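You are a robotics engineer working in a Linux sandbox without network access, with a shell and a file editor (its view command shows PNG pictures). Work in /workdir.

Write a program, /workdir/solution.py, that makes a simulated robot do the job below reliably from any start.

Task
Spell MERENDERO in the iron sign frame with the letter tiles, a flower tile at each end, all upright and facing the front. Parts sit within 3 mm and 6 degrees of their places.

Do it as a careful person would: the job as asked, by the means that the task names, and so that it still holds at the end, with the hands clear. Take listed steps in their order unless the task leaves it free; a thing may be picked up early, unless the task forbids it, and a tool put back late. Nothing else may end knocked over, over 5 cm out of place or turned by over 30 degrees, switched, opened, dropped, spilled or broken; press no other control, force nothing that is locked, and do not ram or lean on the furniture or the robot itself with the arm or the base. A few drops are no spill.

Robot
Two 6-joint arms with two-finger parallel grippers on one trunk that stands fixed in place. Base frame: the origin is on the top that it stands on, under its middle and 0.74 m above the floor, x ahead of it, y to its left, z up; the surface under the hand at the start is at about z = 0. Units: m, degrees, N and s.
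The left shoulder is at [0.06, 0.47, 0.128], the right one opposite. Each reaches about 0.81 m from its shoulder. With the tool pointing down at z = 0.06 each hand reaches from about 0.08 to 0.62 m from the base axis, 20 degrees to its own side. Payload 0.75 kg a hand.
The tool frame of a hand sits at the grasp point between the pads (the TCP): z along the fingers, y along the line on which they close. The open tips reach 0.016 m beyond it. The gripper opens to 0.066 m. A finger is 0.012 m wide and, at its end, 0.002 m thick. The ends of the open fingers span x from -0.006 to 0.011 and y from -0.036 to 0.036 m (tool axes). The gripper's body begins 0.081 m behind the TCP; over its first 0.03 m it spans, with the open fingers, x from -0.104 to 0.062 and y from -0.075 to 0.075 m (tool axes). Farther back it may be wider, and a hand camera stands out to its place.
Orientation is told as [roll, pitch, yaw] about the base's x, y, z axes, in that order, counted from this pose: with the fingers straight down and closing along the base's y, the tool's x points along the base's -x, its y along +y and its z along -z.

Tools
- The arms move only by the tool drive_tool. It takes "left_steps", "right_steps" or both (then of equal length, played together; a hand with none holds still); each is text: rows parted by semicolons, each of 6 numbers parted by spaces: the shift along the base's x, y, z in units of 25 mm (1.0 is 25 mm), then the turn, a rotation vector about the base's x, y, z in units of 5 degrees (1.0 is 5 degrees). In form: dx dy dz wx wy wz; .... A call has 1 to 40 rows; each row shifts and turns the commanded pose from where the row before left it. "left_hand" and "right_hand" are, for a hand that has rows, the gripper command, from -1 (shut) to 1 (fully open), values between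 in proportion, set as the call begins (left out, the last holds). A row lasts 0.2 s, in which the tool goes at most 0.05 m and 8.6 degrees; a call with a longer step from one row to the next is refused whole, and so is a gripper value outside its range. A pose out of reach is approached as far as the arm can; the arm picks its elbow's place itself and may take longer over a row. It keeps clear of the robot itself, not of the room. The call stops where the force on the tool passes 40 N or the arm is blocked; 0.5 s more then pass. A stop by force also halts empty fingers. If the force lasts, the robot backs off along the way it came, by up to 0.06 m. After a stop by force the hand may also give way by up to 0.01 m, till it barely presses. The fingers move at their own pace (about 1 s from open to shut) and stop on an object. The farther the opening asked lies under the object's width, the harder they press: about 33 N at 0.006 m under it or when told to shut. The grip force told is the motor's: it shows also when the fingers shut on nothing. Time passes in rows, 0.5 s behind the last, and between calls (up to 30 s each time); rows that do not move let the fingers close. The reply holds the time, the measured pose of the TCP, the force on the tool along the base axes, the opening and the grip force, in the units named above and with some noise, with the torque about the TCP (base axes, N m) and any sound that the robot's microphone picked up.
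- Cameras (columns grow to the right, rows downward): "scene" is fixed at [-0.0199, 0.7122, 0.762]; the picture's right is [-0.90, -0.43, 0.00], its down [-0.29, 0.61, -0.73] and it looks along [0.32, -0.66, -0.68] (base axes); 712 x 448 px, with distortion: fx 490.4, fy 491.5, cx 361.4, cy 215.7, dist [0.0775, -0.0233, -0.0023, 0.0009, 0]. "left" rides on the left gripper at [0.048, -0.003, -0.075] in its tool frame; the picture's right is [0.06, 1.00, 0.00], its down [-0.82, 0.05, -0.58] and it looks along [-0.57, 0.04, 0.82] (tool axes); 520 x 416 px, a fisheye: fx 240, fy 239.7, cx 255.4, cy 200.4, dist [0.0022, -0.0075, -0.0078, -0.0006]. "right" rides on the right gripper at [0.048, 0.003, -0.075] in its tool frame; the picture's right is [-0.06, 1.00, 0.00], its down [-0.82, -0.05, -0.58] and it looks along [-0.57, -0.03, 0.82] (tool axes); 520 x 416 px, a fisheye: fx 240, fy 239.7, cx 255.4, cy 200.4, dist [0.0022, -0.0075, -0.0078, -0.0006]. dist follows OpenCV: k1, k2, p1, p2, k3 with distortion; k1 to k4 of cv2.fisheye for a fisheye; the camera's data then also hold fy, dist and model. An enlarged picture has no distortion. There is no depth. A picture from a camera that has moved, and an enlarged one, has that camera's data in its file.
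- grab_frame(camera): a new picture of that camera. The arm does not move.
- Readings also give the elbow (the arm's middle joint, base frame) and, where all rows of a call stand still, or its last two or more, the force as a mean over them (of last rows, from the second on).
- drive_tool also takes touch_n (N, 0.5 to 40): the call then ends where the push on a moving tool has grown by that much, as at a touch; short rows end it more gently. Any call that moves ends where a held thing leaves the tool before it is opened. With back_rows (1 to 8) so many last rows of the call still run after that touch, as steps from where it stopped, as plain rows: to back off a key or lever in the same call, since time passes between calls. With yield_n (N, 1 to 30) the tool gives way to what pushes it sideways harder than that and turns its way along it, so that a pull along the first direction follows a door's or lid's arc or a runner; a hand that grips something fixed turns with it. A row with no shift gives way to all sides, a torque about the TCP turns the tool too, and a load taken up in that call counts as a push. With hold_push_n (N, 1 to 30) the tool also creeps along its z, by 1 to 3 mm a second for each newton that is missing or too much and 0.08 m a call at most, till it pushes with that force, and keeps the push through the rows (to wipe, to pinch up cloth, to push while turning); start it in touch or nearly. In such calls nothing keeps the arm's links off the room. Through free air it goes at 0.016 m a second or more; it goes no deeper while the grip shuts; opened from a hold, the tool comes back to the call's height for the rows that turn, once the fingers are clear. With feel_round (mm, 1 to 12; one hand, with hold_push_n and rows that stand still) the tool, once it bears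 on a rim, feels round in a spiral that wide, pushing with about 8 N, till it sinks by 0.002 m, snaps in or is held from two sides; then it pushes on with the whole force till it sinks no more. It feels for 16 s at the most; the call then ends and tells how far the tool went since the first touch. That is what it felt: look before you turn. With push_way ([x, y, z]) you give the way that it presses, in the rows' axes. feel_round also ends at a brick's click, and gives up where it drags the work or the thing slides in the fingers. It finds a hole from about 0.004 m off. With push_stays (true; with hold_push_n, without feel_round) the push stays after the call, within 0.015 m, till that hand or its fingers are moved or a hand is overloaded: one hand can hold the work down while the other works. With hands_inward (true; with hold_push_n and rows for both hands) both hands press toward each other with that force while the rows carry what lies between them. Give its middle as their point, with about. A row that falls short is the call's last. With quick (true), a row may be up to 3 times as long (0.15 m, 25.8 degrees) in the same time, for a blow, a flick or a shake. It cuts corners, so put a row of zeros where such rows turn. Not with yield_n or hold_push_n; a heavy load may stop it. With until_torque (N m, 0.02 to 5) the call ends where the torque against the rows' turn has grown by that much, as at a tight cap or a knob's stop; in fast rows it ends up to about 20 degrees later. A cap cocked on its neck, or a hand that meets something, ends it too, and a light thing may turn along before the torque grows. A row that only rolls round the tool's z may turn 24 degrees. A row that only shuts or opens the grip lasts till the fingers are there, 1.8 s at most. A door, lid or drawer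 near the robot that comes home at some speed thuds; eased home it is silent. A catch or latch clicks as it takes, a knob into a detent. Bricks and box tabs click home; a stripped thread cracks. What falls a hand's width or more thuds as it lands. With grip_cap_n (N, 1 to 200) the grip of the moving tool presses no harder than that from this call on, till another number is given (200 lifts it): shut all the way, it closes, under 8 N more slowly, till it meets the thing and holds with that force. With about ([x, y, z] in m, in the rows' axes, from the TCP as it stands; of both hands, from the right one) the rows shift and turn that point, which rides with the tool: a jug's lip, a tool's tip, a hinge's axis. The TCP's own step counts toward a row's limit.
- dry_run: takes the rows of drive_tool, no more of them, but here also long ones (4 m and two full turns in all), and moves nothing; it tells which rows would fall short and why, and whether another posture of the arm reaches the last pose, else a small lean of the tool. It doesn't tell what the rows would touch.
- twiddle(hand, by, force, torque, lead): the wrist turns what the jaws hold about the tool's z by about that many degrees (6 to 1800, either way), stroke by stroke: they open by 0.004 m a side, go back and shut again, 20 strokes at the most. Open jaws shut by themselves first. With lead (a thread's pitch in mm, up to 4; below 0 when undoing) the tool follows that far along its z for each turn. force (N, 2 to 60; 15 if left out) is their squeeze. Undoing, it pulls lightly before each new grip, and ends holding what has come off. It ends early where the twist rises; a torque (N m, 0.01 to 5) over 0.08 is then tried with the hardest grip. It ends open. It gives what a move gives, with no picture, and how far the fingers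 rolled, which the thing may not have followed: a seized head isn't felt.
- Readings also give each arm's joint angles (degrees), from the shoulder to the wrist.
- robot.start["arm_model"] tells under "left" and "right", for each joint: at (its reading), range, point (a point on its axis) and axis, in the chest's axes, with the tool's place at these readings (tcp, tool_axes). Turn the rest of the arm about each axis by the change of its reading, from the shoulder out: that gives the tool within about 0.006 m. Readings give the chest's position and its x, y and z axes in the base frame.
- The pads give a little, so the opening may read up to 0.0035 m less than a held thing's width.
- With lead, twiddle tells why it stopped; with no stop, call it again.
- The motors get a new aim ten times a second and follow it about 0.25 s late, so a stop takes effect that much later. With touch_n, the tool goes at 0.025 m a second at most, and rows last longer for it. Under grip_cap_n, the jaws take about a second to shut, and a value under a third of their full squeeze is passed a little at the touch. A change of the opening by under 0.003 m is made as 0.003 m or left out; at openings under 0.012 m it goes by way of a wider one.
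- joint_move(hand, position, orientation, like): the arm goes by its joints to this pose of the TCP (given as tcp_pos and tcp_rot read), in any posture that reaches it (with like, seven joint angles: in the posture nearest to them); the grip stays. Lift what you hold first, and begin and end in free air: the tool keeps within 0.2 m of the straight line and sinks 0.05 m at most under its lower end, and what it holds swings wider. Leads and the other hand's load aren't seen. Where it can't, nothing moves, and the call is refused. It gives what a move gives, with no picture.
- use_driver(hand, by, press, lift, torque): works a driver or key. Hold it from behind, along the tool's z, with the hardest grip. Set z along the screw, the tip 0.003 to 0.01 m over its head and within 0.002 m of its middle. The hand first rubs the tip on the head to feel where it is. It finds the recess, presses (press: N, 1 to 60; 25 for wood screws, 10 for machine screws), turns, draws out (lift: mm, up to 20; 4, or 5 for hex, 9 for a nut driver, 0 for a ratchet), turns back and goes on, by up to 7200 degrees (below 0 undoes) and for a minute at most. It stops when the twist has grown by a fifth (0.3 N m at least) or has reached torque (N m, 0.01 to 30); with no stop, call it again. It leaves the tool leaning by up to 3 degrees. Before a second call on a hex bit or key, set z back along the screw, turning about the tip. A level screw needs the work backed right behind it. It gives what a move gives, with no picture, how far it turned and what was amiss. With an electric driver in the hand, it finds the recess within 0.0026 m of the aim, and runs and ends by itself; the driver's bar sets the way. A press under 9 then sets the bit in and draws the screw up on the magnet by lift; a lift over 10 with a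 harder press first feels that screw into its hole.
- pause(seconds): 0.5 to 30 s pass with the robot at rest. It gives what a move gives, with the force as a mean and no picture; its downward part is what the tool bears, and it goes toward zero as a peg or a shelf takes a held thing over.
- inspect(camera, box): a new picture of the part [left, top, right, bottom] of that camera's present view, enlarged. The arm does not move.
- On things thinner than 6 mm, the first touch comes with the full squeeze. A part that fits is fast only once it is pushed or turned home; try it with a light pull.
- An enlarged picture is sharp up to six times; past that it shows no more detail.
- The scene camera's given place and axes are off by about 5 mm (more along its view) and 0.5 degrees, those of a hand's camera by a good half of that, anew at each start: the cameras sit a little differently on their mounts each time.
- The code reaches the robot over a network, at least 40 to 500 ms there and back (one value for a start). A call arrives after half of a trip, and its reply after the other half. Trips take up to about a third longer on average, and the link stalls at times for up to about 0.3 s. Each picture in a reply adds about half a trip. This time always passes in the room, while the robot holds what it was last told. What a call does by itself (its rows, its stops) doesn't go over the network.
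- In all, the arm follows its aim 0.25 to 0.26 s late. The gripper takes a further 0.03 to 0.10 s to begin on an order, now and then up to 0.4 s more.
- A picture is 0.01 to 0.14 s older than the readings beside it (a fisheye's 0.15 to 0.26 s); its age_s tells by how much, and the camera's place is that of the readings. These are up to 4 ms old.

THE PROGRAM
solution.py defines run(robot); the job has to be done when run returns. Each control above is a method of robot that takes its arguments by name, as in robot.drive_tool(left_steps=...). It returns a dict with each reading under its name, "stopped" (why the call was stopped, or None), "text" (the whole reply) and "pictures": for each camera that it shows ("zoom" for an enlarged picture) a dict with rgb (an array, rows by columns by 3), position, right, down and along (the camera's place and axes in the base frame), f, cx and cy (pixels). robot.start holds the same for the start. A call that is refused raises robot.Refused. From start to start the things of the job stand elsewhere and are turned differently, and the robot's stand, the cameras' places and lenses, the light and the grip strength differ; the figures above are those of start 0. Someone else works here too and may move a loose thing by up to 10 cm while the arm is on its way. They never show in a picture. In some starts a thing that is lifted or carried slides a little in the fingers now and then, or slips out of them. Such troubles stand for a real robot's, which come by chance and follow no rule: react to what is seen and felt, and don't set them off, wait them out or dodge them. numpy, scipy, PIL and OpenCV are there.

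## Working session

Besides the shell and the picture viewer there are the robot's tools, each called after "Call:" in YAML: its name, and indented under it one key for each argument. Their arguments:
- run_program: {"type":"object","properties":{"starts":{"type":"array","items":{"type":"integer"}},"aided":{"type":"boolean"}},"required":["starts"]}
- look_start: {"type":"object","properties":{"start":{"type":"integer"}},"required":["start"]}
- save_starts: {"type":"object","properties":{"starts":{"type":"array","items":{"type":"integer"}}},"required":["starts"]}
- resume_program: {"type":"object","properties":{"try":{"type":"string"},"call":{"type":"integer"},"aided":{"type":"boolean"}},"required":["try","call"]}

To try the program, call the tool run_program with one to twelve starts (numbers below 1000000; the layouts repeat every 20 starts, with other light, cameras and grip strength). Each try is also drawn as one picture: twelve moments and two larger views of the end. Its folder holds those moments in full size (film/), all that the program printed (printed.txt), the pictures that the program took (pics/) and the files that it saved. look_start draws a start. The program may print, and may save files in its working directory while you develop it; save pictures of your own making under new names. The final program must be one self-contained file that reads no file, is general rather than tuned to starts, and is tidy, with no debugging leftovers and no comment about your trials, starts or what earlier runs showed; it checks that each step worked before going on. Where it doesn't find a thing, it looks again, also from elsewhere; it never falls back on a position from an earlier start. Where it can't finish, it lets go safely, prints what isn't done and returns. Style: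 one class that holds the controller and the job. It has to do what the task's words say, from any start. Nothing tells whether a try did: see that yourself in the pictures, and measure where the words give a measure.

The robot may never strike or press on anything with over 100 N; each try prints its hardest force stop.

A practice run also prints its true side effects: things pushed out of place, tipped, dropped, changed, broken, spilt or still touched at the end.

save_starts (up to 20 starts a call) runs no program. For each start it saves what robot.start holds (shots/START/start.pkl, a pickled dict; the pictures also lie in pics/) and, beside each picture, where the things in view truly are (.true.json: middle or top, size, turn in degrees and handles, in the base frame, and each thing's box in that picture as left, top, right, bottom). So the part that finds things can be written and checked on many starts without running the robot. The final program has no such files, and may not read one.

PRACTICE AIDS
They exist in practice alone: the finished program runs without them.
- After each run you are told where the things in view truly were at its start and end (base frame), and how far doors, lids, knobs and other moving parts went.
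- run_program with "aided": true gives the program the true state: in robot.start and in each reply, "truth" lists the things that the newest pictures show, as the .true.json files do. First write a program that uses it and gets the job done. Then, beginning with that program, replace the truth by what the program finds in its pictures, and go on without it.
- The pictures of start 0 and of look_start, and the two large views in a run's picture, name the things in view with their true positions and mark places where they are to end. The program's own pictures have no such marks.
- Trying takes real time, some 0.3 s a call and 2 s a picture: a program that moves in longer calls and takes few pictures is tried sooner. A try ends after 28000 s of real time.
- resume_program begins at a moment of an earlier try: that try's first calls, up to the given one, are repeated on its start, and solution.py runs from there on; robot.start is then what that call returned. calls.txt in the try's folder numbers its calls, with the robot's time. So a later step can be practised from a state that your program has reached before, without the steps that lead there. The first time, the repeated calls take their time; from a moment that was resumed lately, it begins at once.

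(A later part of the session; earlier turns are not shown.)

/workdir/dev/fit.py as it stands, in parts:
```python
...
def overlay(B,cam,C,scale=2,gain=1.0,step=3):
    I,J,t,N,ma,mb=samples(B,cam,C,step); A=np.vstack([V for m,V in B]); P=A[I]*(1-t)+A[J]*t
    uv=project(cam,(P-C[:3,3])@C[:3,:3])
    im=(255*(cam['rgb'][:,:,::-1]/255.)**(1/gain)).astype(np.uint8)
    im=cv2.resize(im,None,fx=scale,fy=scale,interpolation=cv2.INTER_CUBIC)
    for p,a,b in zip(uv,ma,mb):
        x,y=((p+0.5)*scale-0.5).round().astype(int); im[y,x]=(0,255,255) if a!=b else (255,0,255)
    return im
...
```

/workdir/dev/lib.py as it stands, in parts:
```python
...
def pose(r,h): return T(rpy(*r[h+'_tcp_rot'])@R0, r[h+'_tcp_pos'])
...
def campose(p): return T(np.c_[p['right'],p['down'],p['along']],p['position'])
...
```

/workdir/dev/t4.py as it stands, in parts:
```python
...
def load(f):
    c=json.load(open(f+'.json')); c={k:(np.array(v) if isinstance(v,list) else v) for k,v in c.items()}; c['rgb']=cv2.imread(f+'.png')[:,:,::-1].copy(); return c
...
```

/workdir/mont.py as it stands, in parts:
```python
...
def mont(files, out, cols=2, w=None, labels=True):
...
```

```bash
cd /workdir; cat dev/lib.py; cat dev/kin.py; cat dev/fit.py; cat solution.py; cat mont.py
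```

```text
import numpy as np, pickle, cv2
from scipy.spatial.transform import Rotation as Rot
R0=np.diag([-1.,1,-1])
def T(R=np.eye(3),p=(0,0,0)):
    M=np.eye(4); M[:3,:3]=R; M[:3,3]=p; return M
def rpy(r,p,y): return Rot.from_euler('xyz',[r,p,y],degrees=True).as_matrix()
def pose(r,h): return T(rpy(*r[h+'_tcp_rot'])@R0, r[h+'_tcp_pos'])
def rv(R): return Rot.from_matrix(R).as_rotvec()
def ex(v): return Rot.from_rotvec(v).as_matrix()
def campose(p): return T(np.c_[p['right'],p['down'],p['along']],p['position'])
class Dev:
    def __init__(s,robot):
        s.r=robot; s.last=robot.start; s.log=[('start',{},robot.start)]
        s.cmd={h:pose(robot.start,h) for h in('left','right')}
    def call(s,name,**k):
        r=getattr(s.r,name)(**k); s.log.append((name,k,r))
        if 'left_tcp_pos' in r: s.last=r
        return r
    def rows(s,A,B,v=0.025,w=6,still=1):
        dp=B[:3,3]-A[:3,3]; dw=np.degrees(rv(B[:3,:3]@A[:3,:3].T))
        n=max(1,int(np.ceil(max(np.linalg.norm(dp)/v,np.linalg.norm(dw)/w))))
        row=' '.join('%.4f'%x for x in np.r_[dp/0.025/n,dw/5/n])
        return [row]*n+['0 0 0 0 0 0']*still
    def go(s,h,B,v=0.025,w=6,still=1,quiet=False,**k):
        rows=s.rows(s.cmd[h],B,v,w,still)
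        while rows:
            r=s.call('drive_tool',**{h+'_steps':';'.join(rows[:40])},**k); rows=rows[40:]
        s.cmd[h]=B.copy()
        M=pose(r,h)
        if not quiet: print(h,'cmd',B[:3,3].round(4),'err mm',((M[:3,3]-B[:3,3])*1e3).round(1),'deg',np.degrees(rv(M[:3,:3]@B[:3,:3].T)).round(1),'F',r[h+'_contact_force'],'q',r[h+'_joint angles'],r['stopped'] or '')
        return r
    def grip(s,h,g,**k):
        return s.call('drive_tool',**{h+'_steps':'0 0 0 0 0 0',h+'_hand':g},**k)
    def pic(s,h): return s.call('grab_frame',camera=h)
    def save(s,name='log.pkl'): pickle.dump(s.log,open(name,'wb'))
def down(p,yaw=0,pitch=0,roll=0): return T(rpy(roll,pitch,yaw)@R0,p)
from lib import *
def Rx(a): c,s=np.cos(a),np.sin(a); return np.array([[1,0,0],[0,c,-s],[0,s,c]])
def Ry(a): c,s=np.cos(a),np.sin(a); return np.array([[c,0,s],[0,1,0],[-s,0,c]])
def Rz(a): c,s=np.cos(a),np.sin(a); return np.array([[c,-s,0],[s,c,0],[0,0,1]])
L1,L2,L3,BEND=0.3059,0.3,0.1997,np.radians(11.22)
SH={'left':np.array([.06,.47,.128]),'right':np.array([.06,-.47,.128])}
TOOL=np.array([[0,0,1],[0,1,0],[-1,0,0.]])
def fk(h,q):
    a=q[1]+BEND; R1=Rz(q[0]); el=SH[h]+R1@[L1*np.sin(a),0,L1*np.cos(a)]
    R3=R1@Ry(q[1]+q[2]-np.pi/2); w=el+R3[:,0]*L2; R=R3@Rx(q[3])@Ry(q[4])@Rx(q[5])@TOOL
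    return T(R,w+R[:,2]*L3)
def ik(h,M):
    w=M[:3,3]-M[:3,2]*L3-SH[h]; r=np.hypot(w[0],w[1]); d=np.hypot(r,w[2])
    if d>L1+L2: return None
    q0=np.arctan2(w[1],w[0]); a=np.arctan2(r,w[2])-np.arccos((L1*L1+d*d-L2*L2)/(2*L1*d)); q1=a-BEND
    q2=np.pi-np.arccos((L1*L1+L2*L2-d*d)/(2*L1*L2))+BEND
    W=(Rz(q0)@Ry(q1+q2-np.pi/2)).T@M[:3,:3]@TOOL.T
    return np.array([q0,q1,q2,np.arctan2(W[1,0],-W[2,0]),np.arccos(np.clip(W[0,0],-1,1)),np.arctan2(W[0,1],W[0,2])])
class Arm(Dev):
    def __init__(s,robot):
        super().__init__(robot); s.qc={h:ik(h,s.cmd[h]) for h in s.cmd}
        s.lag={h:np.radians([[-.4,-.7,-.4,-1.1,-.1,-.1],[.4,.7,.4,1.1,.1,.1]]) for h in s.cmd}
    def q(s,h): return ik(h,pose(s.last,h))
    def play(s,h,Q,**k):
        rows=[]; A=fk(h,s.qc[h])
        for q in Q:
            B=fk(h,q); rows.append(' '.join('%.5f'%x for x in np.r_[(B[:3,3]-A[:3,3])/0.025,np.degrees(rv(B[:3,:3]@A[:3,:3].T))/5])); A=B
        while rows:
            r=s.call('drive_tool',**{h+'_steps':';'.join(rows[:40])},**k); rows=rows[40:]
        s.qc[h]=Q[-1].copy(); return r
    def jgo(s,h,M,comp=True,v=0.03,w=6,still=0,learn=True,**k):
        q0=s.q(h); q1=ik(h,M) if M.ndim==2 else M; d=q1-q0; mv=np.abs(d)>np.radians(0.03)
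        qt=np.where(mv,q1+np.where(d>0,s.lag[h][1],s.lag[h][0]),s.qc[h]) if comp else q1
        n=int(max(2,1.5*np.linalg.norm(fk(h,qt)[:3,3]-fk(h,s.qc[h])[:3,3])/v,1.5*np.degrees(np.abs(qt-s.qc[h]).max())/w*1.2))+1
        t=np.linspace(0,1,n+1)[1:]; t=3*t*t-2*t**3
        r=s.play(h,[s.qc[h]+(qt-s.qc[h])*x for x in t]+[qt]*still,**k)
        qn=s.q(h); e=qt-qn
        if learn:
          for j in range(6):
            if mv[j] and (qn[j]-q0[j])*np.sign(d[j])>np.radians(0.1): s.lag[h][int(d[j]>0),j]=e[j]
        return r,d,e
import numpy as np, cv2, pickle
from scipy.spatial import ConvexHull
from scipy.ndimage import map_coordinates
from lib import *
def project(cam,P):
    x,y,z=P.T
    m=cam.get('model'); f=cam['f']; fy=cam.get('fy',f)
    if m=='fisheye':
        r=np.hypot(x,y)+1e-12; th=np.arctan2(r,z); k=cam['dist']; t2=th*th
        s=th*(1+t2*(k[0]+t2*(k[1]+t2*(k[2]+t2*k[3]))))/r
        u,v=x*s,y*s
    else:
        z=np.maximum(z,1e-4); u,v=x/z,y/z
        if m=='radial':
            k1,k2,p1,p2,k3=cam['dist']; r2=np.minimum(u*u+v*v,2); g=1+r2*(k1+r2*(k2+r2*k3))
            u,v=u*g+2*p1*u*v+p2*(r2+2*u*u),v*g+p1*(r2+2*v*v)+2*p2*u*v
    return np.c_[cam['cx']+f*u,cam['cy']+fy*v]
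def topo(V):
    h=ConvexHull(V); E=[]
    for a in range(len(h.simplices)):
        for k,b in enumerate(h.neighbors[a]):
            if b>a and h.equations[a,:3]@h.equations[b,:3]<0.9999:
                i,j=np.delete(h.simplices[a],k); E.append((i,j))
    eq=np.unique(h.equations.round(7),axis=0)
    return E,eq
def box(x0,x1,y0,y1,z0,z1): return np.array([[x,y,z] for x in(x0,x1) for y in(y0,y1) for z in(z0,z1)],float)
def prismx(x0,x1,yz): return np.array([[x,y,z] for x in(x0,x1) for y,z in yz],float)
def prismy(y0,y1,xz): return np.array([[x,y,z] for y in(y0,y1) for x,z in xz],float)
def cast(planes,o,D):
    best=np.full(len(D),np.inf); idx=np.full(len(D),-1); nrm=np.zeros((len(D),3))
    for b,eq in enumerate(planes):
        den=D@eq[:,:3].T; num=-(eq[:,:3]@o+eq[:,3])
        with np.errstate(divide='ignore',invalid='ignore'): t=num/den
        ti=np.where(den<0,t,-np.inf); t0=ti.max(1); t1=np.where(den>0,t,np.inf).min(1)
        hit=(t0<t1)&(t0>0)&(t0<best)
        best[hit]=t0[hit]; idx[hit]=b; nrm[hit]=eq[ti.argmax(1)[hit],:3]
    return best,idx,nrm
def frame_bodies(g):
    B=[]
    c=g['bev']; L,W,H=0.234,0.04,g['hb']
    B.append(('base',np.vstack([box(-L+c,L-c,-W,W,0,H-c),box(-L,L,-W+c,W-c,0,H-c),box(-L+c,L-c,-W+c,W-c,H-c,H)[1::2]])))
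    B.append(('iron',box(-g['sl'],g['sl'],g['sy0'],g['sy1'],H,g['sz'])))
    B.append(('iron',prismx(-g['bl'],g['bl'],[(g['by0'],H),(g['by1'],H),(g['by1'],g['bz']-.001),(g['by1']-.001,g['bz']),(g['by0']+.001,g['bz']),(g['by0'],g['bz']-.001)])))
    B.append(('iron',box(-g['bl'],g['bl'],g['fy0'],g['fy1'],H,g['lz'])))
    for i in range(12):
        x=(i-5.5)*g['p']; t=g['rt']/2; w=g['fw']/2
        B.append(('iron',prismy(g['fy1'],g['by0'],[(x-t,H),(x+t,H),(x+t,g['rz0']),(x,g['rz1']),(x-t,g['rz0'])])))
        B.append(('iron',prismx(x-w,x+w,[(g['fy0'],g['lz']),(g['fy1'],g['lz']),(g['fy1'],g['fz0']),(g['fy0'],g['fz1'])])))
    return B
G0=dict(bev=0.0015,hb=0.020,sl=0.222,sy0=-0.012,sy1=0.012,sz=0.026,bl=0.222,by0=0.0046,by1=0.0076,bz=0.072,fy0=-0.0076,fy1=-0.0046,lz=0.030,p=0.04,rt=0.004,rz0=0.067,rz1=0.070,fw=0.009,fz0=0.067,fz1=0.070)
def samples(B,cam,C,step=6,side=2.0):
    """C camera pose in the model frame; returns body,i,j,t and side info"""
    tp=[topo(V) for m,V in B]; planes=[t[1] for t in tp]; o=C[:3,3]
    S=[]
    for b,(m,V) in enumerate(B):
        for i,j in tp[b][0]:
            Ln=np.linalg.norm(V[i]-V[j]); dist=max(0.08,min(np.linalg.norm(V[i]-o),np.linalg.norm(V[j]-o),np.linalg.norm((V[i]+V[j])/2-o)))
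            n=int(Ln/dist*cam['f']/step)
            for t in (np.arange(n)+0.5)/max(n,1): S.append((b,i,j,t))
    off=np.cumsum([0]+[len(V) for m,V in B]); S=np.array(S); b=S[:,0].astype(int); I=off[b]+S[:,1].astype(int); J=off[b]+S[:,2].astype(int); t=S[:,3:4]
    A=np.vstack([V for m,V in B]); P=A[I]*(1-t)+A[J]*t; e=A[J]-A[I]
    uv=project(cam,(P-o)@C[:3,:3]); h,w=cam['rgb'].shape[:2]
    k=(uv[:,0]>4)&(uv[:,0]<w-4)&(uv[:,1]>4)&(uv[:,1]<h-4)&(((P-o)@C[:3,2])>0.01)
    I,J,t,P,e=I[k],J[k],t[k],P[k],e[k]
    D=P-o; d=np.linalg.norm(D,axis=1); D/=d[:,None]; N=np.cross(D,e); N/=np.linalg.norm(N,axis=1)[:,None]
    vis=cast(planes,o,D)[0]>d-3e-4
    I,J,t,D,N,d=I[vis],J[vis],t[vis],D[vis],N[vis],d[vis]
    a=cast(planes,o,D+N*side/cam['f']); c=cast(planes,o,D-N*side/cam['f'])
    mats=np.array([m for m,V in B]+['table'])
    keep=(mats[a[1]]!=mats[c[1]])|((a[2]*c[2]).sum(1)<0.95)|(np.abs(np.nan_to_num(a[0]-c[0],posinf=1,neginf=1))>0.01)
    return I[keep],J[keep],t[keep],N[keep],mats[a[1]][keep],mats[c[1]][keep]
def overlay(B,cam,C,scale=2,gain=1.0,step=3):
    I,J,t,N,ma,mb=samples(B,cam,C,step); A=np.vstack([V for m,V in B]); P=A[I]*(1-t)+A[J]*t
    uv=project(cam,(P-C[:3,3])@C[:3,:3])
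    im=(255*(cam['rgb'][:,:,::-1]/255.)**(1/gain)).astype(np.uint8)
    im=cv2.resize(im,None,fx=scale,fy=scale,interpolation=cv2.INTER_CUBIC)
    for p,a,b in zip(uv,ma,mb):
        x,y=((p+0.5)*scale-0.5).round().astype(int); im[y,x]=(0,255,255) if a!=b else (255,0,255)
    return im
def thing_pose(t,z=0): return T(rpy(0,0,t['yaw']),[t['centre'][0],t['centre'][1],z])
def pics(run):
    out=[]; last=None
    for n,k,r in pickle.load(open(run+'/log.pkl','rb')):
        if 'left_tcp_pos' in r: last=r
        if 'truth' in r and r['truth']: tr=r['truth']
        for c,p in r['pictures'].items():
            out.append(dict(p,name=c,src=k.get('camera',c),read=last,truth=locals().get('tr')))
    return out
np.seterr(all='ignore')
def tf(M,P): return P@M[:3,:3].T+M[:3,3]
MATS={'table':(0,0,0,.25,.035,.045),'base':(-.2,.39,.07,.3,.06,.08),'rack':(.25,.24,.07,.3,.04,.06),'tile':(.4,.12,-.14,.25,.045,.06),'iron':(-1.1,.11,-.2,.42,.09,.09)}
def feats(rgb,blur=0.7):
    l=np.log(cv2.GaussianBlur(rgb.astype(np.float32),(0,0),blur)+8)
    return np.dstack([l.mean(2),l[...,0]-l[...,1],l[...,1]-l[...,2]])
def table_col(F):
    f=F.reshape(-1,3)[::7]; k=(f[:,1]<0.0)&(f[:,1]>-.2)&(f[:,2]>.12)&(f[:,2]<.4)&(f[:,0]>4)
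    return np.median(f[k],0)
def post(F,t0):
    G=F-t0; L=np.array([-.5*(((G-np.array(m[:3],np.float32))/np.array(m[3:],np.float32))**2).sum(2)-np.log(np.prod(m[3:])) for m in MATS.values()]+[np.zeros(G.shape[:2])])
    L=np.exp(L-L.max(0)); return dict(zip(MATS,(L/L.sum(0)).astype(np.float32)))
def delta(C,x,piv):
    R=ex(x[3:]); return T(R,piv-R@piv+x[:3])@C
def finger_mask(cam):
    m=np.zeros(cam['rgb'].shape[:2],np.uint8)
    if cam.get('model')=='fisheye':
        cv2.circle(m,(255,200),256,1,-1); m[375:]=0
        cv2.fillPoly(m,[np.array([[0,180],[60,185],[188,140],[188,190],[140,345],[100,416],[0,416]]),np.array([[520,180],[450,185],[322,146],[322,190],[375,345],[400,416],[520,416]])],0)
    else: m[:]=1
    return m
def coarse(B,cam,C,piv,sig,mask,rng=np.random.default_rng(0)):
    F=feats(cam['rgb']); pr=post(F,cam.get('t0',None) if 't0' in cam else table_col(F)); names=list(pr)
    I,J,t,N,ma,mb=samples(B,cam,C,5,5); A=np.vstack([V for m,V in B]); P=A[I]*(1-t)+A[J]*t
    k=ma!=mb; P,N,ma,mb=P[k],N[k],ma[k],mb[k]; d=np.linalg.norm(P-C[:3,3],axis=1)[:,None]
    Q=np.vstack([P+N*d*3/cam['f'],P-N*d*3/cam['f']]); lab=np.array([names.index(m) for m in np.r_[ma,mb]])
    mu=np.zeros(6); S=np.diag(sig**2)
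    for bl in(6,5,4,3,2,1.5,1):
        M=np.array([np.where(mask>0,cv2.GaussianBlur(pr[n],(0,0),bl),0.4) for n in names]); h,w=mask.shape
        X=rng.multivariate_normal(mu,S,250); sc=[]
        for x in X:
            uv=project(cam,tf(np.linalg.inv(delta(C,x,piv)),Q)).round().astype(int); ok=(uv[:,0]>=0)&(uv[:,0]<w)&(uv[:,1]>=0)&(uv[:,1]<h)
            sc.append(np.where(ok,M[lab,uv[:,1].clip(0,h-1),uv[:,0].clip(0,w-1)],0.4).mean()-0.002*((x/sig)**2).sum())
        e=X[np.argsort(sc)[-25:]]; mu=e.mean(0); S=1.5*np.cov(e.T)+np.diag(sig**2)*0.003
    return delta(C,mu,piv),max(sc)
def match(B,cam,C,R,mask,step=5,inner=True):
    I,J,t,N,ma,mb=samples(B,cam,C,step,2.5); A=np.vstack([V for m,V in B]); P=A[I]*(1-t)+A[J]*t; Ci=np.linalg.inv(C)
    uv=project(cam,tf(Ci,P)); e=project(cam,tf(Ci,P+(A[J]-A[I])/np.linalg.norm(A[J]-A[I],axis=1)[:,None]*1e-4))-uv; e/=np.linalg.norm(e,axis=1)[:,None]
    n=np.c_[-e[:,1],e[:,0]]; n*=np.sign(((project(cam,tf(Ci,P+N*1e-4))-uv)*n).sum(1))[:,None]
    im=cv2.GaussianBlur(cam['rgb'].astype(np.float32),(0,0),0.6)
    o=np.arange(-R-1,R+1.01,0.5); prof=0
    for a in(-1.5,0,1.5):
        g=(uv[:,None]+n[:,None]*o[None,:,None]+e[:,None]*a).astype(np.float32); prof=prof+cv2.remap(im,g[...,0],g[...,1],cv2.INTER_LINEAR,borderMode=cv2.BORDER_REPLICATE)/3
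    gr=(prof[:,2:]-prof[:,:-2]); o=o[1:-1]
    resp=np.linalg.norm(gr,axis=2)
    tb=((ma=='base')&(mb=='table'))*1.-((mb=='base')&(ma=='table')); 
    tb+=((ma=='rack')&(mb=='table'))*1.-((mb=='rack')&(ma=='table'))
    resp=np.where(tb[:,None]!=0,(gr[...,0]-gr[...,1])*tb[:,None]*2,resp)
    dk=(mb=='iron')*1.-(ma=='iron'); resp=np.where(dk[:,None]!=0,gr.mean(2)*dk[:,None],resp)
    k=(resp*np.exp(-.5*(o/R)**2))[:,1:-1].argmax(1)+1; r=np.arange(len(k)); a,b,c=resp[r,k-1],resp[r,k],resp[r,k+1]
    off=o[k]+0.25*(a-c)/(a-2*b+c-1e-6)
    ok=(b>=a)&(b>=c)&(b>4)&(mask[uv[:,1].astype(int),uv[:,0].astype(int)]>0)
    if not inner: ok&=ma!=mb
    ok&=~((ma==mb)&(ma=='base'))
    return dict(I=I[ok],J=J[ok],t=t[ok],n=n[ok],q=(uv+n*off[:,None])[ok],w=np.where(ma!=mb,1,0.7)[ok],ma=ma[ok],mb=mb[ok])
def resid(A,cam,C,m):
    P=A[m['I']]*(1-m['t'])+A[m['J']]*m['t']
    return ((project(cam,tf(np.linalg.inv(C),P))-m['q'])*m['n']).sum(1)
def bundle(build,g,free,views,Rs,psig=np.array([.02]*3+[.1]*3),inner=True,verbose=True):
    """views: list of dict(C, cams=[(cam,mask)])"""
    for R in Rs:
        B=build(g); A=np.vstack([V for m,V in B]); dA=[]
        for k in free:
            g2=dict(g); g2[k]+=1e-5; dA.append((np.vstack([V for m,V in build(g2)])-A)/1e-5)
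        ms=[[match(B,cam,v['C'],R*(1 if cam.get('model') else 2),mk,inner=inner and R<4 and not cam.get('model')) for cam,mk in v['cams']] for v in views]
        nf=len(free); 
        for it in range(3):
            A=np.vstack([V for m,V in build(g)])
            H=np.zeros((nf+6*len(views),)*2); b=np.zeros(len(H)); H[:nf,:nf]+=np.eye(nf)/0.001**2
            for i,(v,mm) in enumerate(zip(views,ms)):
                ix=np.r_[np.arange(nf),nf+6*i+np.arange(6)]; piv=v['C'][:3,3]; v['rms']=[]
                H[ix[nf:],ix[nf:]]+=1/psig**2*10
                for (cam,mk),m in zip(v['cams'],mm):
                    r=resid(A,cam,v['C'],m)
                    Jm=np.array([(resid(A+d*1e-5,cam,v['C'],m)-r)/1e-5 for d in dA]+[(resid(A,cam,delta(v['C'],np.eye(6)[k]*1e-5,piv),m)-r)/1e-5 for k in range(6)]).T
                    s=max(0.3,R/4)*(1 if cam.get('model') else 2); w=m['w']/(1+(r/s)**2)**2/s**2
                    H[np.ix_(ix,ix)]+=Jm.T@(Jm*w[:,None]); b[ix]+=Jm.T@(w*r); v['rms'].append((len(r),round(float(np.median(np.abs(r))),2)))
            x=-np.linalg.solve(H,b)
            for k,dx in zip(free,x): g[k]+=dx
            for i,v in enumerate(views): v['C']=delta(v['C'],x[nf+6*i:nf+6*i+6],v['C'][:3,3])
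        if verbose and free: print(R,{k:round(g[k]*1e3,2) for k in free})
    return np.linalg.inv(H)
import sys; sys.path.insert(0,'/workdir/dev')
from kin import *
import time
np.set_printoptions(linewidth=200,suppress=True,precision=2)
def run(robot):
    d=Arm(robot); rng=np.random.default_rng(0)
    d.jgo('right',down([0.3,-0.45,0.25]))
    h='left'
    for base in [(0.3,0.3,0.2),(0.28,0.0,0.15)]:
        M=down(base,-60)
        for i in range(14):
            r,dq,e=d.jgo(h,M); P=pose(r,h)
            print('dq',np.degrees(dq),'lag',np.degrees(e),'err',(P[:3,3]-M[:3,3])*1e3,np.degrees(rv(P[:3,:3]@M[:3,:3].T)))
            if i%2: M=M.copy(); M[:3,3]+=rng.normal(0,0.003 if i<8 else 0.012,3); M[:3,:3]=ex(rng.normal(0,0.01,3))@M[:3,:3]
    cam=robot.start['pictures']['scene']
    p=np.array([0.3,0.15,0.2]); v=p+[0,0,.06]-cam['position']; v/=np.linalg.norm(v)
    z=np.array([0,0,-1.]); z-=v*(z@v); z/=np.linalg.norm(z)
    for y,g in((v,1),(np.cross(z,v),1),(np.cross(z,v),-0.75)):
        M=T(np.c_[np.cross(y,z),y,z],p); print(np.degrees(ik(h,M))); d.jgo(h,M); d.jgo(h,M); d.grip(h,g)
        w=np.linalg.inv(campose(cam))@np.r_[p-z*0.09,1]; xy=w[:2]/w[2]*cam['f']+[cam['cx'],cam['cy']]
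        d.call('inspect',camera='scene',box=[int(xy[0]-130),int(max(0,xy[1]-100)),int(xy[0]+130),int(xy[1]+100)])
    d.jgo(h,down((0.33,0.35,0.3)))
    for hh in('left','right'):
        for g in(1,0,-0.5,-0.76,-1): d.grip(hh,g); d.pic(hh); print(g,d.last[hh+'_gripper_width'],d.last[hh+'_grasp_force'])
    d.save()
import sys, cv2, numpy as np
def mont(files, out, cols=2, w=None, labels=True):
    ims=[cv2.imread(f) if isinstance(f,str) else f for f in files]
    if w: ims=[cv2.resize(i,(w,int(i.shape[0]*w/i.shape[1])),interpolation=cv2.INTER_AREA if w<i.shape[1] else cv2.INTER_CUBIC) for i in ims]
    H=max(i.shape[0] for i in ims); W=max(i.shape[1] for i in ims)
    rows=(len(ims)+cols-1)//cols
    M=np.zeros((H*rows,W*cols,3),np.uint8)
    for k,i in enumerate(ims):
        i=i.copy()
        if labels and isinstance(files[k],str): cv2.putText(i,files[k].split('/')[-1][:-4],(3,14),0,0.45,(0,0,255),1)
        M[k//cols*H:k//cols*H+i.shape[0],k%cols*W:k%cols*W+i.shape[1]]=i
    cv2.imwrite(out,M)
if __name__=='__main__':
    mont(sys.argv[4:],sys.argv[1],int(sys.argv[2]),int(sys.argv[3]) or None)
```

```bash
cd /workdir; ls runs runs/004_start7/pics pics; python3 mont.py pics/a.png 3 700 shots/0/pics/000_scene.png shots/0/pics/000_left.png shots/0/pics/000_right.png shots/4/pics/000_scene.png shots/4/pics/000_left.png shots/4/pics/000_right.png; cat shots/0/pics/000_scene.true.json | head -c 1500
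```

```text
pics:
a.png
b.png
c.png
m0.png
m12.png
m16.png
m4.png
m8.png

runs:
002_start1
003_start1
003_start11
004_start7
005_start5
006_start10

runs/004_start7/pics:
000_left.json
000_left.png
000_right.json
000_right.png
000_scene.json
000_scene.png
004_left.json
004_left.png
006_left.json
006_left.png
008_left.json
008_left.png
011_left.json
011_left.png
013_left.json
013_left.png
015_left.json
015_left.png
018_left.json
018_left.png
020_left.json
020_left.png
023_left.json
023_left.png
025_left.json
025_left.png
026_zoom.json
026_zoom.png
028_left.json
028_left.png
029_zoom.json
029_zoom.png
032_left.json
032_left.png
033_zoom.json
033_zoom.png
035_left.json
035_left.png
038_left.json
038_left.png
040_left.json
040_left.png
041_zoom.json
041_zoom.png
043_left.json
043_left.png
044_zoom.json
044_zoom.png
047_left.json
047_left.png
048_zoom.json
048_zoom.png
050_left.json
050_left.png
096_left.json
096_left.png
098_left.json
098_left.png
{"time_s": 0.0, "things": [{"name": "iron sign frame", "centre": [0.257, 0.035, 0.036], "size": [0.468, 0.08, 0.072], "yaw": 81.0, "tilt": 0, "foot_top_z": [0.0, 0.072], "box": [291, 164, 444, 329]}, {"name": "flower tile", "centre": [0.36, 0.375, 0.042], "size": [0.035, 0.008, 0.075], "yaw": -90.0, "tilt": 0, "foot_top_z": [0.004, 0.079], "box": [227, 320, 249, 361]}, {"name": "letter tile", "centre": [0.26, -0.263, 0.042], "size": [0.035, 0.008, 0.075], "yaw": -90.0, "tilt": 0, "foot_top_z": [0.004, 0.079], "box": [419, 136, 429, 166]}, {"name": "letter tile", "centre": [0.26, 0.323, 0.042], "size": [0.035, 0.008, 0.075], "yaw": -90.0, "tilt": 0, "foot_top_z": [0.004, 0.079], "box": [297, 317, 315, 357]}, {"name": "letter tile", "centre": [0.36, 0.427, 0.042], "size": [0.035, 0.008, 0.075], "yaw": -90.0, "tilt": 0, "foot_top_z":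 [0.004, 0.079], "box": [205, 346, 232, 387]}, {"name": "letter tile", "centre": [0.36, -0.315, 0.042], "size": [0.035, 0.008, 0.075], "yaw": -90.0, "tilt": 0, "foot_top_z": [0.004, 0.079], "box": [390, 118, 399, 146]}, {"name": "letter tile", "centre": [0.26, 0.427, 0.042], "size": [0.035, 0.008, 0.075], "yaw": -90.0, "tilt": 0, "foot_top_z": [0.004, 0.079], "box": [261, 369, 283, 412]}, {"name": "letter tile", "centre": [0.26, -0.367, 0.042], "size": [0.035, 0.008, 0.075], "yaw": -90.0, "tilt": 0, "foot_top_z": [0.004, 0.079], "box": [434, 116, 442, 144]}, {"name": "letter tile", "centre": [0.26, -0.315, 0.042], "size": [0.035, 0.008, 0.075], "yaw"
```

View /workdir/pics/a.png

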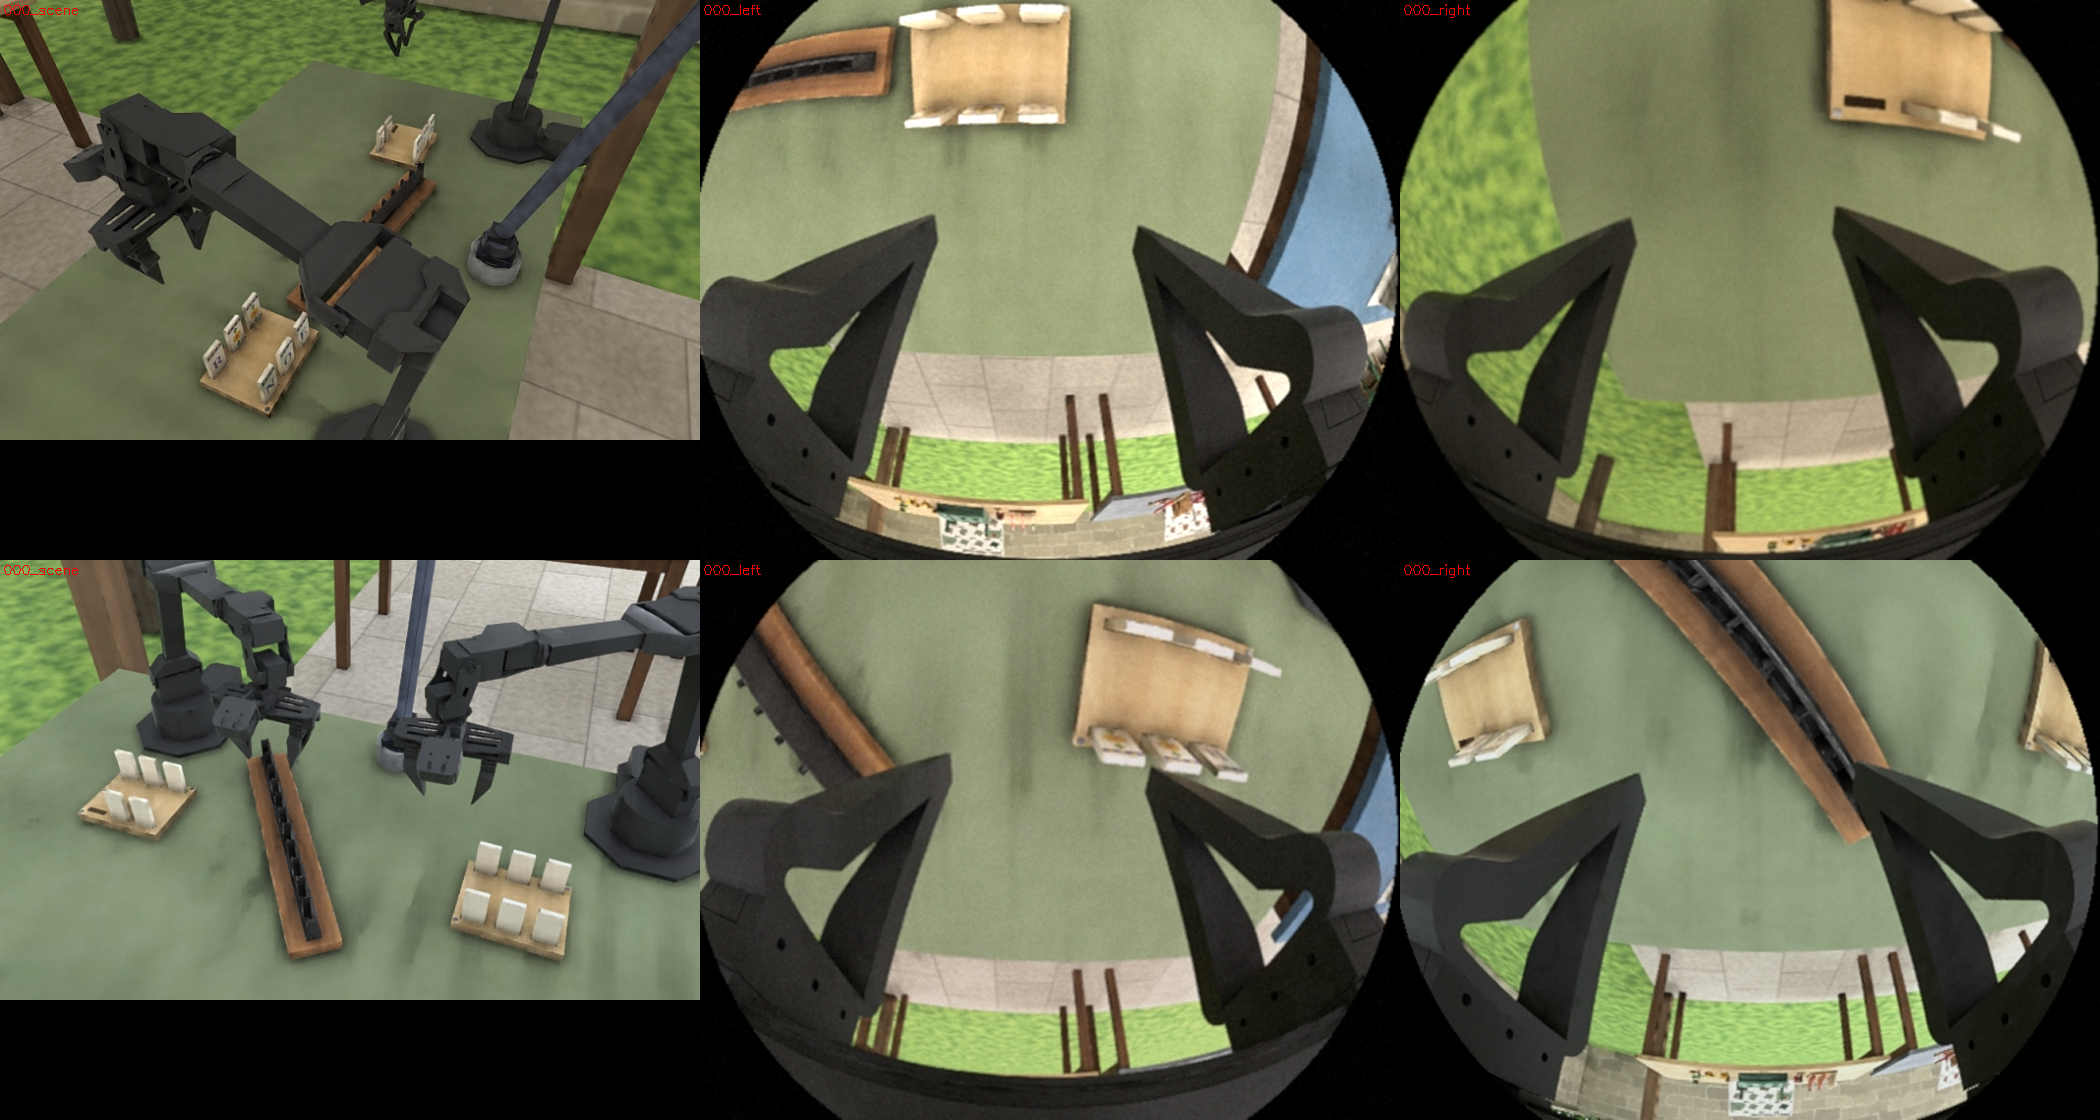

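```bash
cd /workdir/dev; cat > ffit.py <<'E'
from fit import *
import sys; sys.path.insert(0,'/workdir')
from mont import mont
def fing(g,w):
    B=[]
    for s in(1,-1):
        V=np.array([[g['x0'],g['i0'],g['z0']],[g['x1'],g['i0'],g['z1']],[g['x0'],g['t'],g['z0']],[g['x1'],g['t'],g['z1']],
           [g['xa'],g['im'],-.02],[g['xb'],g['im'],-.02],[g['xa'],g['om'],-.02],[g['xb'],g['om'],-.02]])
        V[:,1]=(V[:,1]+w/2)*s; B.append(('iron',V))
    return B
g=dict(x0=-.005,x1=.0065,i0=0,t=.002,z0=.016,z1=.016,xa=-.017,xb=.017,im=.0045,om=.018)
V=[]
for n in range(20):
    st=pickle.load(open(f'../shots/{n}/start.pkl','rb'))
    for h in('left','right'):
        p=st['pictures'][h]; C=np.linalg.inv(pose(st,h))@campose(p); V.append((p,C,st[h+'_gripper_width']))
print(V[0][1].round(4),V[1][1].round(4),V[2][1].round(4))
ims=[overlay(fing(g,w),p,C,3,1.8)[360:800,250:1300] for p,C,w in V[:8]]
mont(ims,'../pics/a.png',2)
E
python3 ffit.py
```

```text
[[ 0.0605 -0.8159 -0.575   0.0475]
 [ 0.9982  0.0487  0.0357 -0.0028]
 [-0.0012 -0.5762  0.8174 -0.0741]
 [ 0.      0.      0.      1.    ]] [[-5.950e-02 -8.159e-01 -5.752e-01  4.750e-02]
 [ 9.982e-01 -4.840e-02 -3.450e-02  2.700e-03]
 [ 2.000e-04 -5.763e-01  8.173e-01 -7.550e-02]
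 [ 0.000e+00  0.000e+00  0.000e+00  1.000e+00]] [[ 0.0601 -0.8173 -0.5731  0.0475]
 [ 0.9982  0.0482  0.036  -0.0031]
 [-0.0018 -0.5743  0.8186 -0.0737]
 [ 0.      0.      0.      1.    ]]
```

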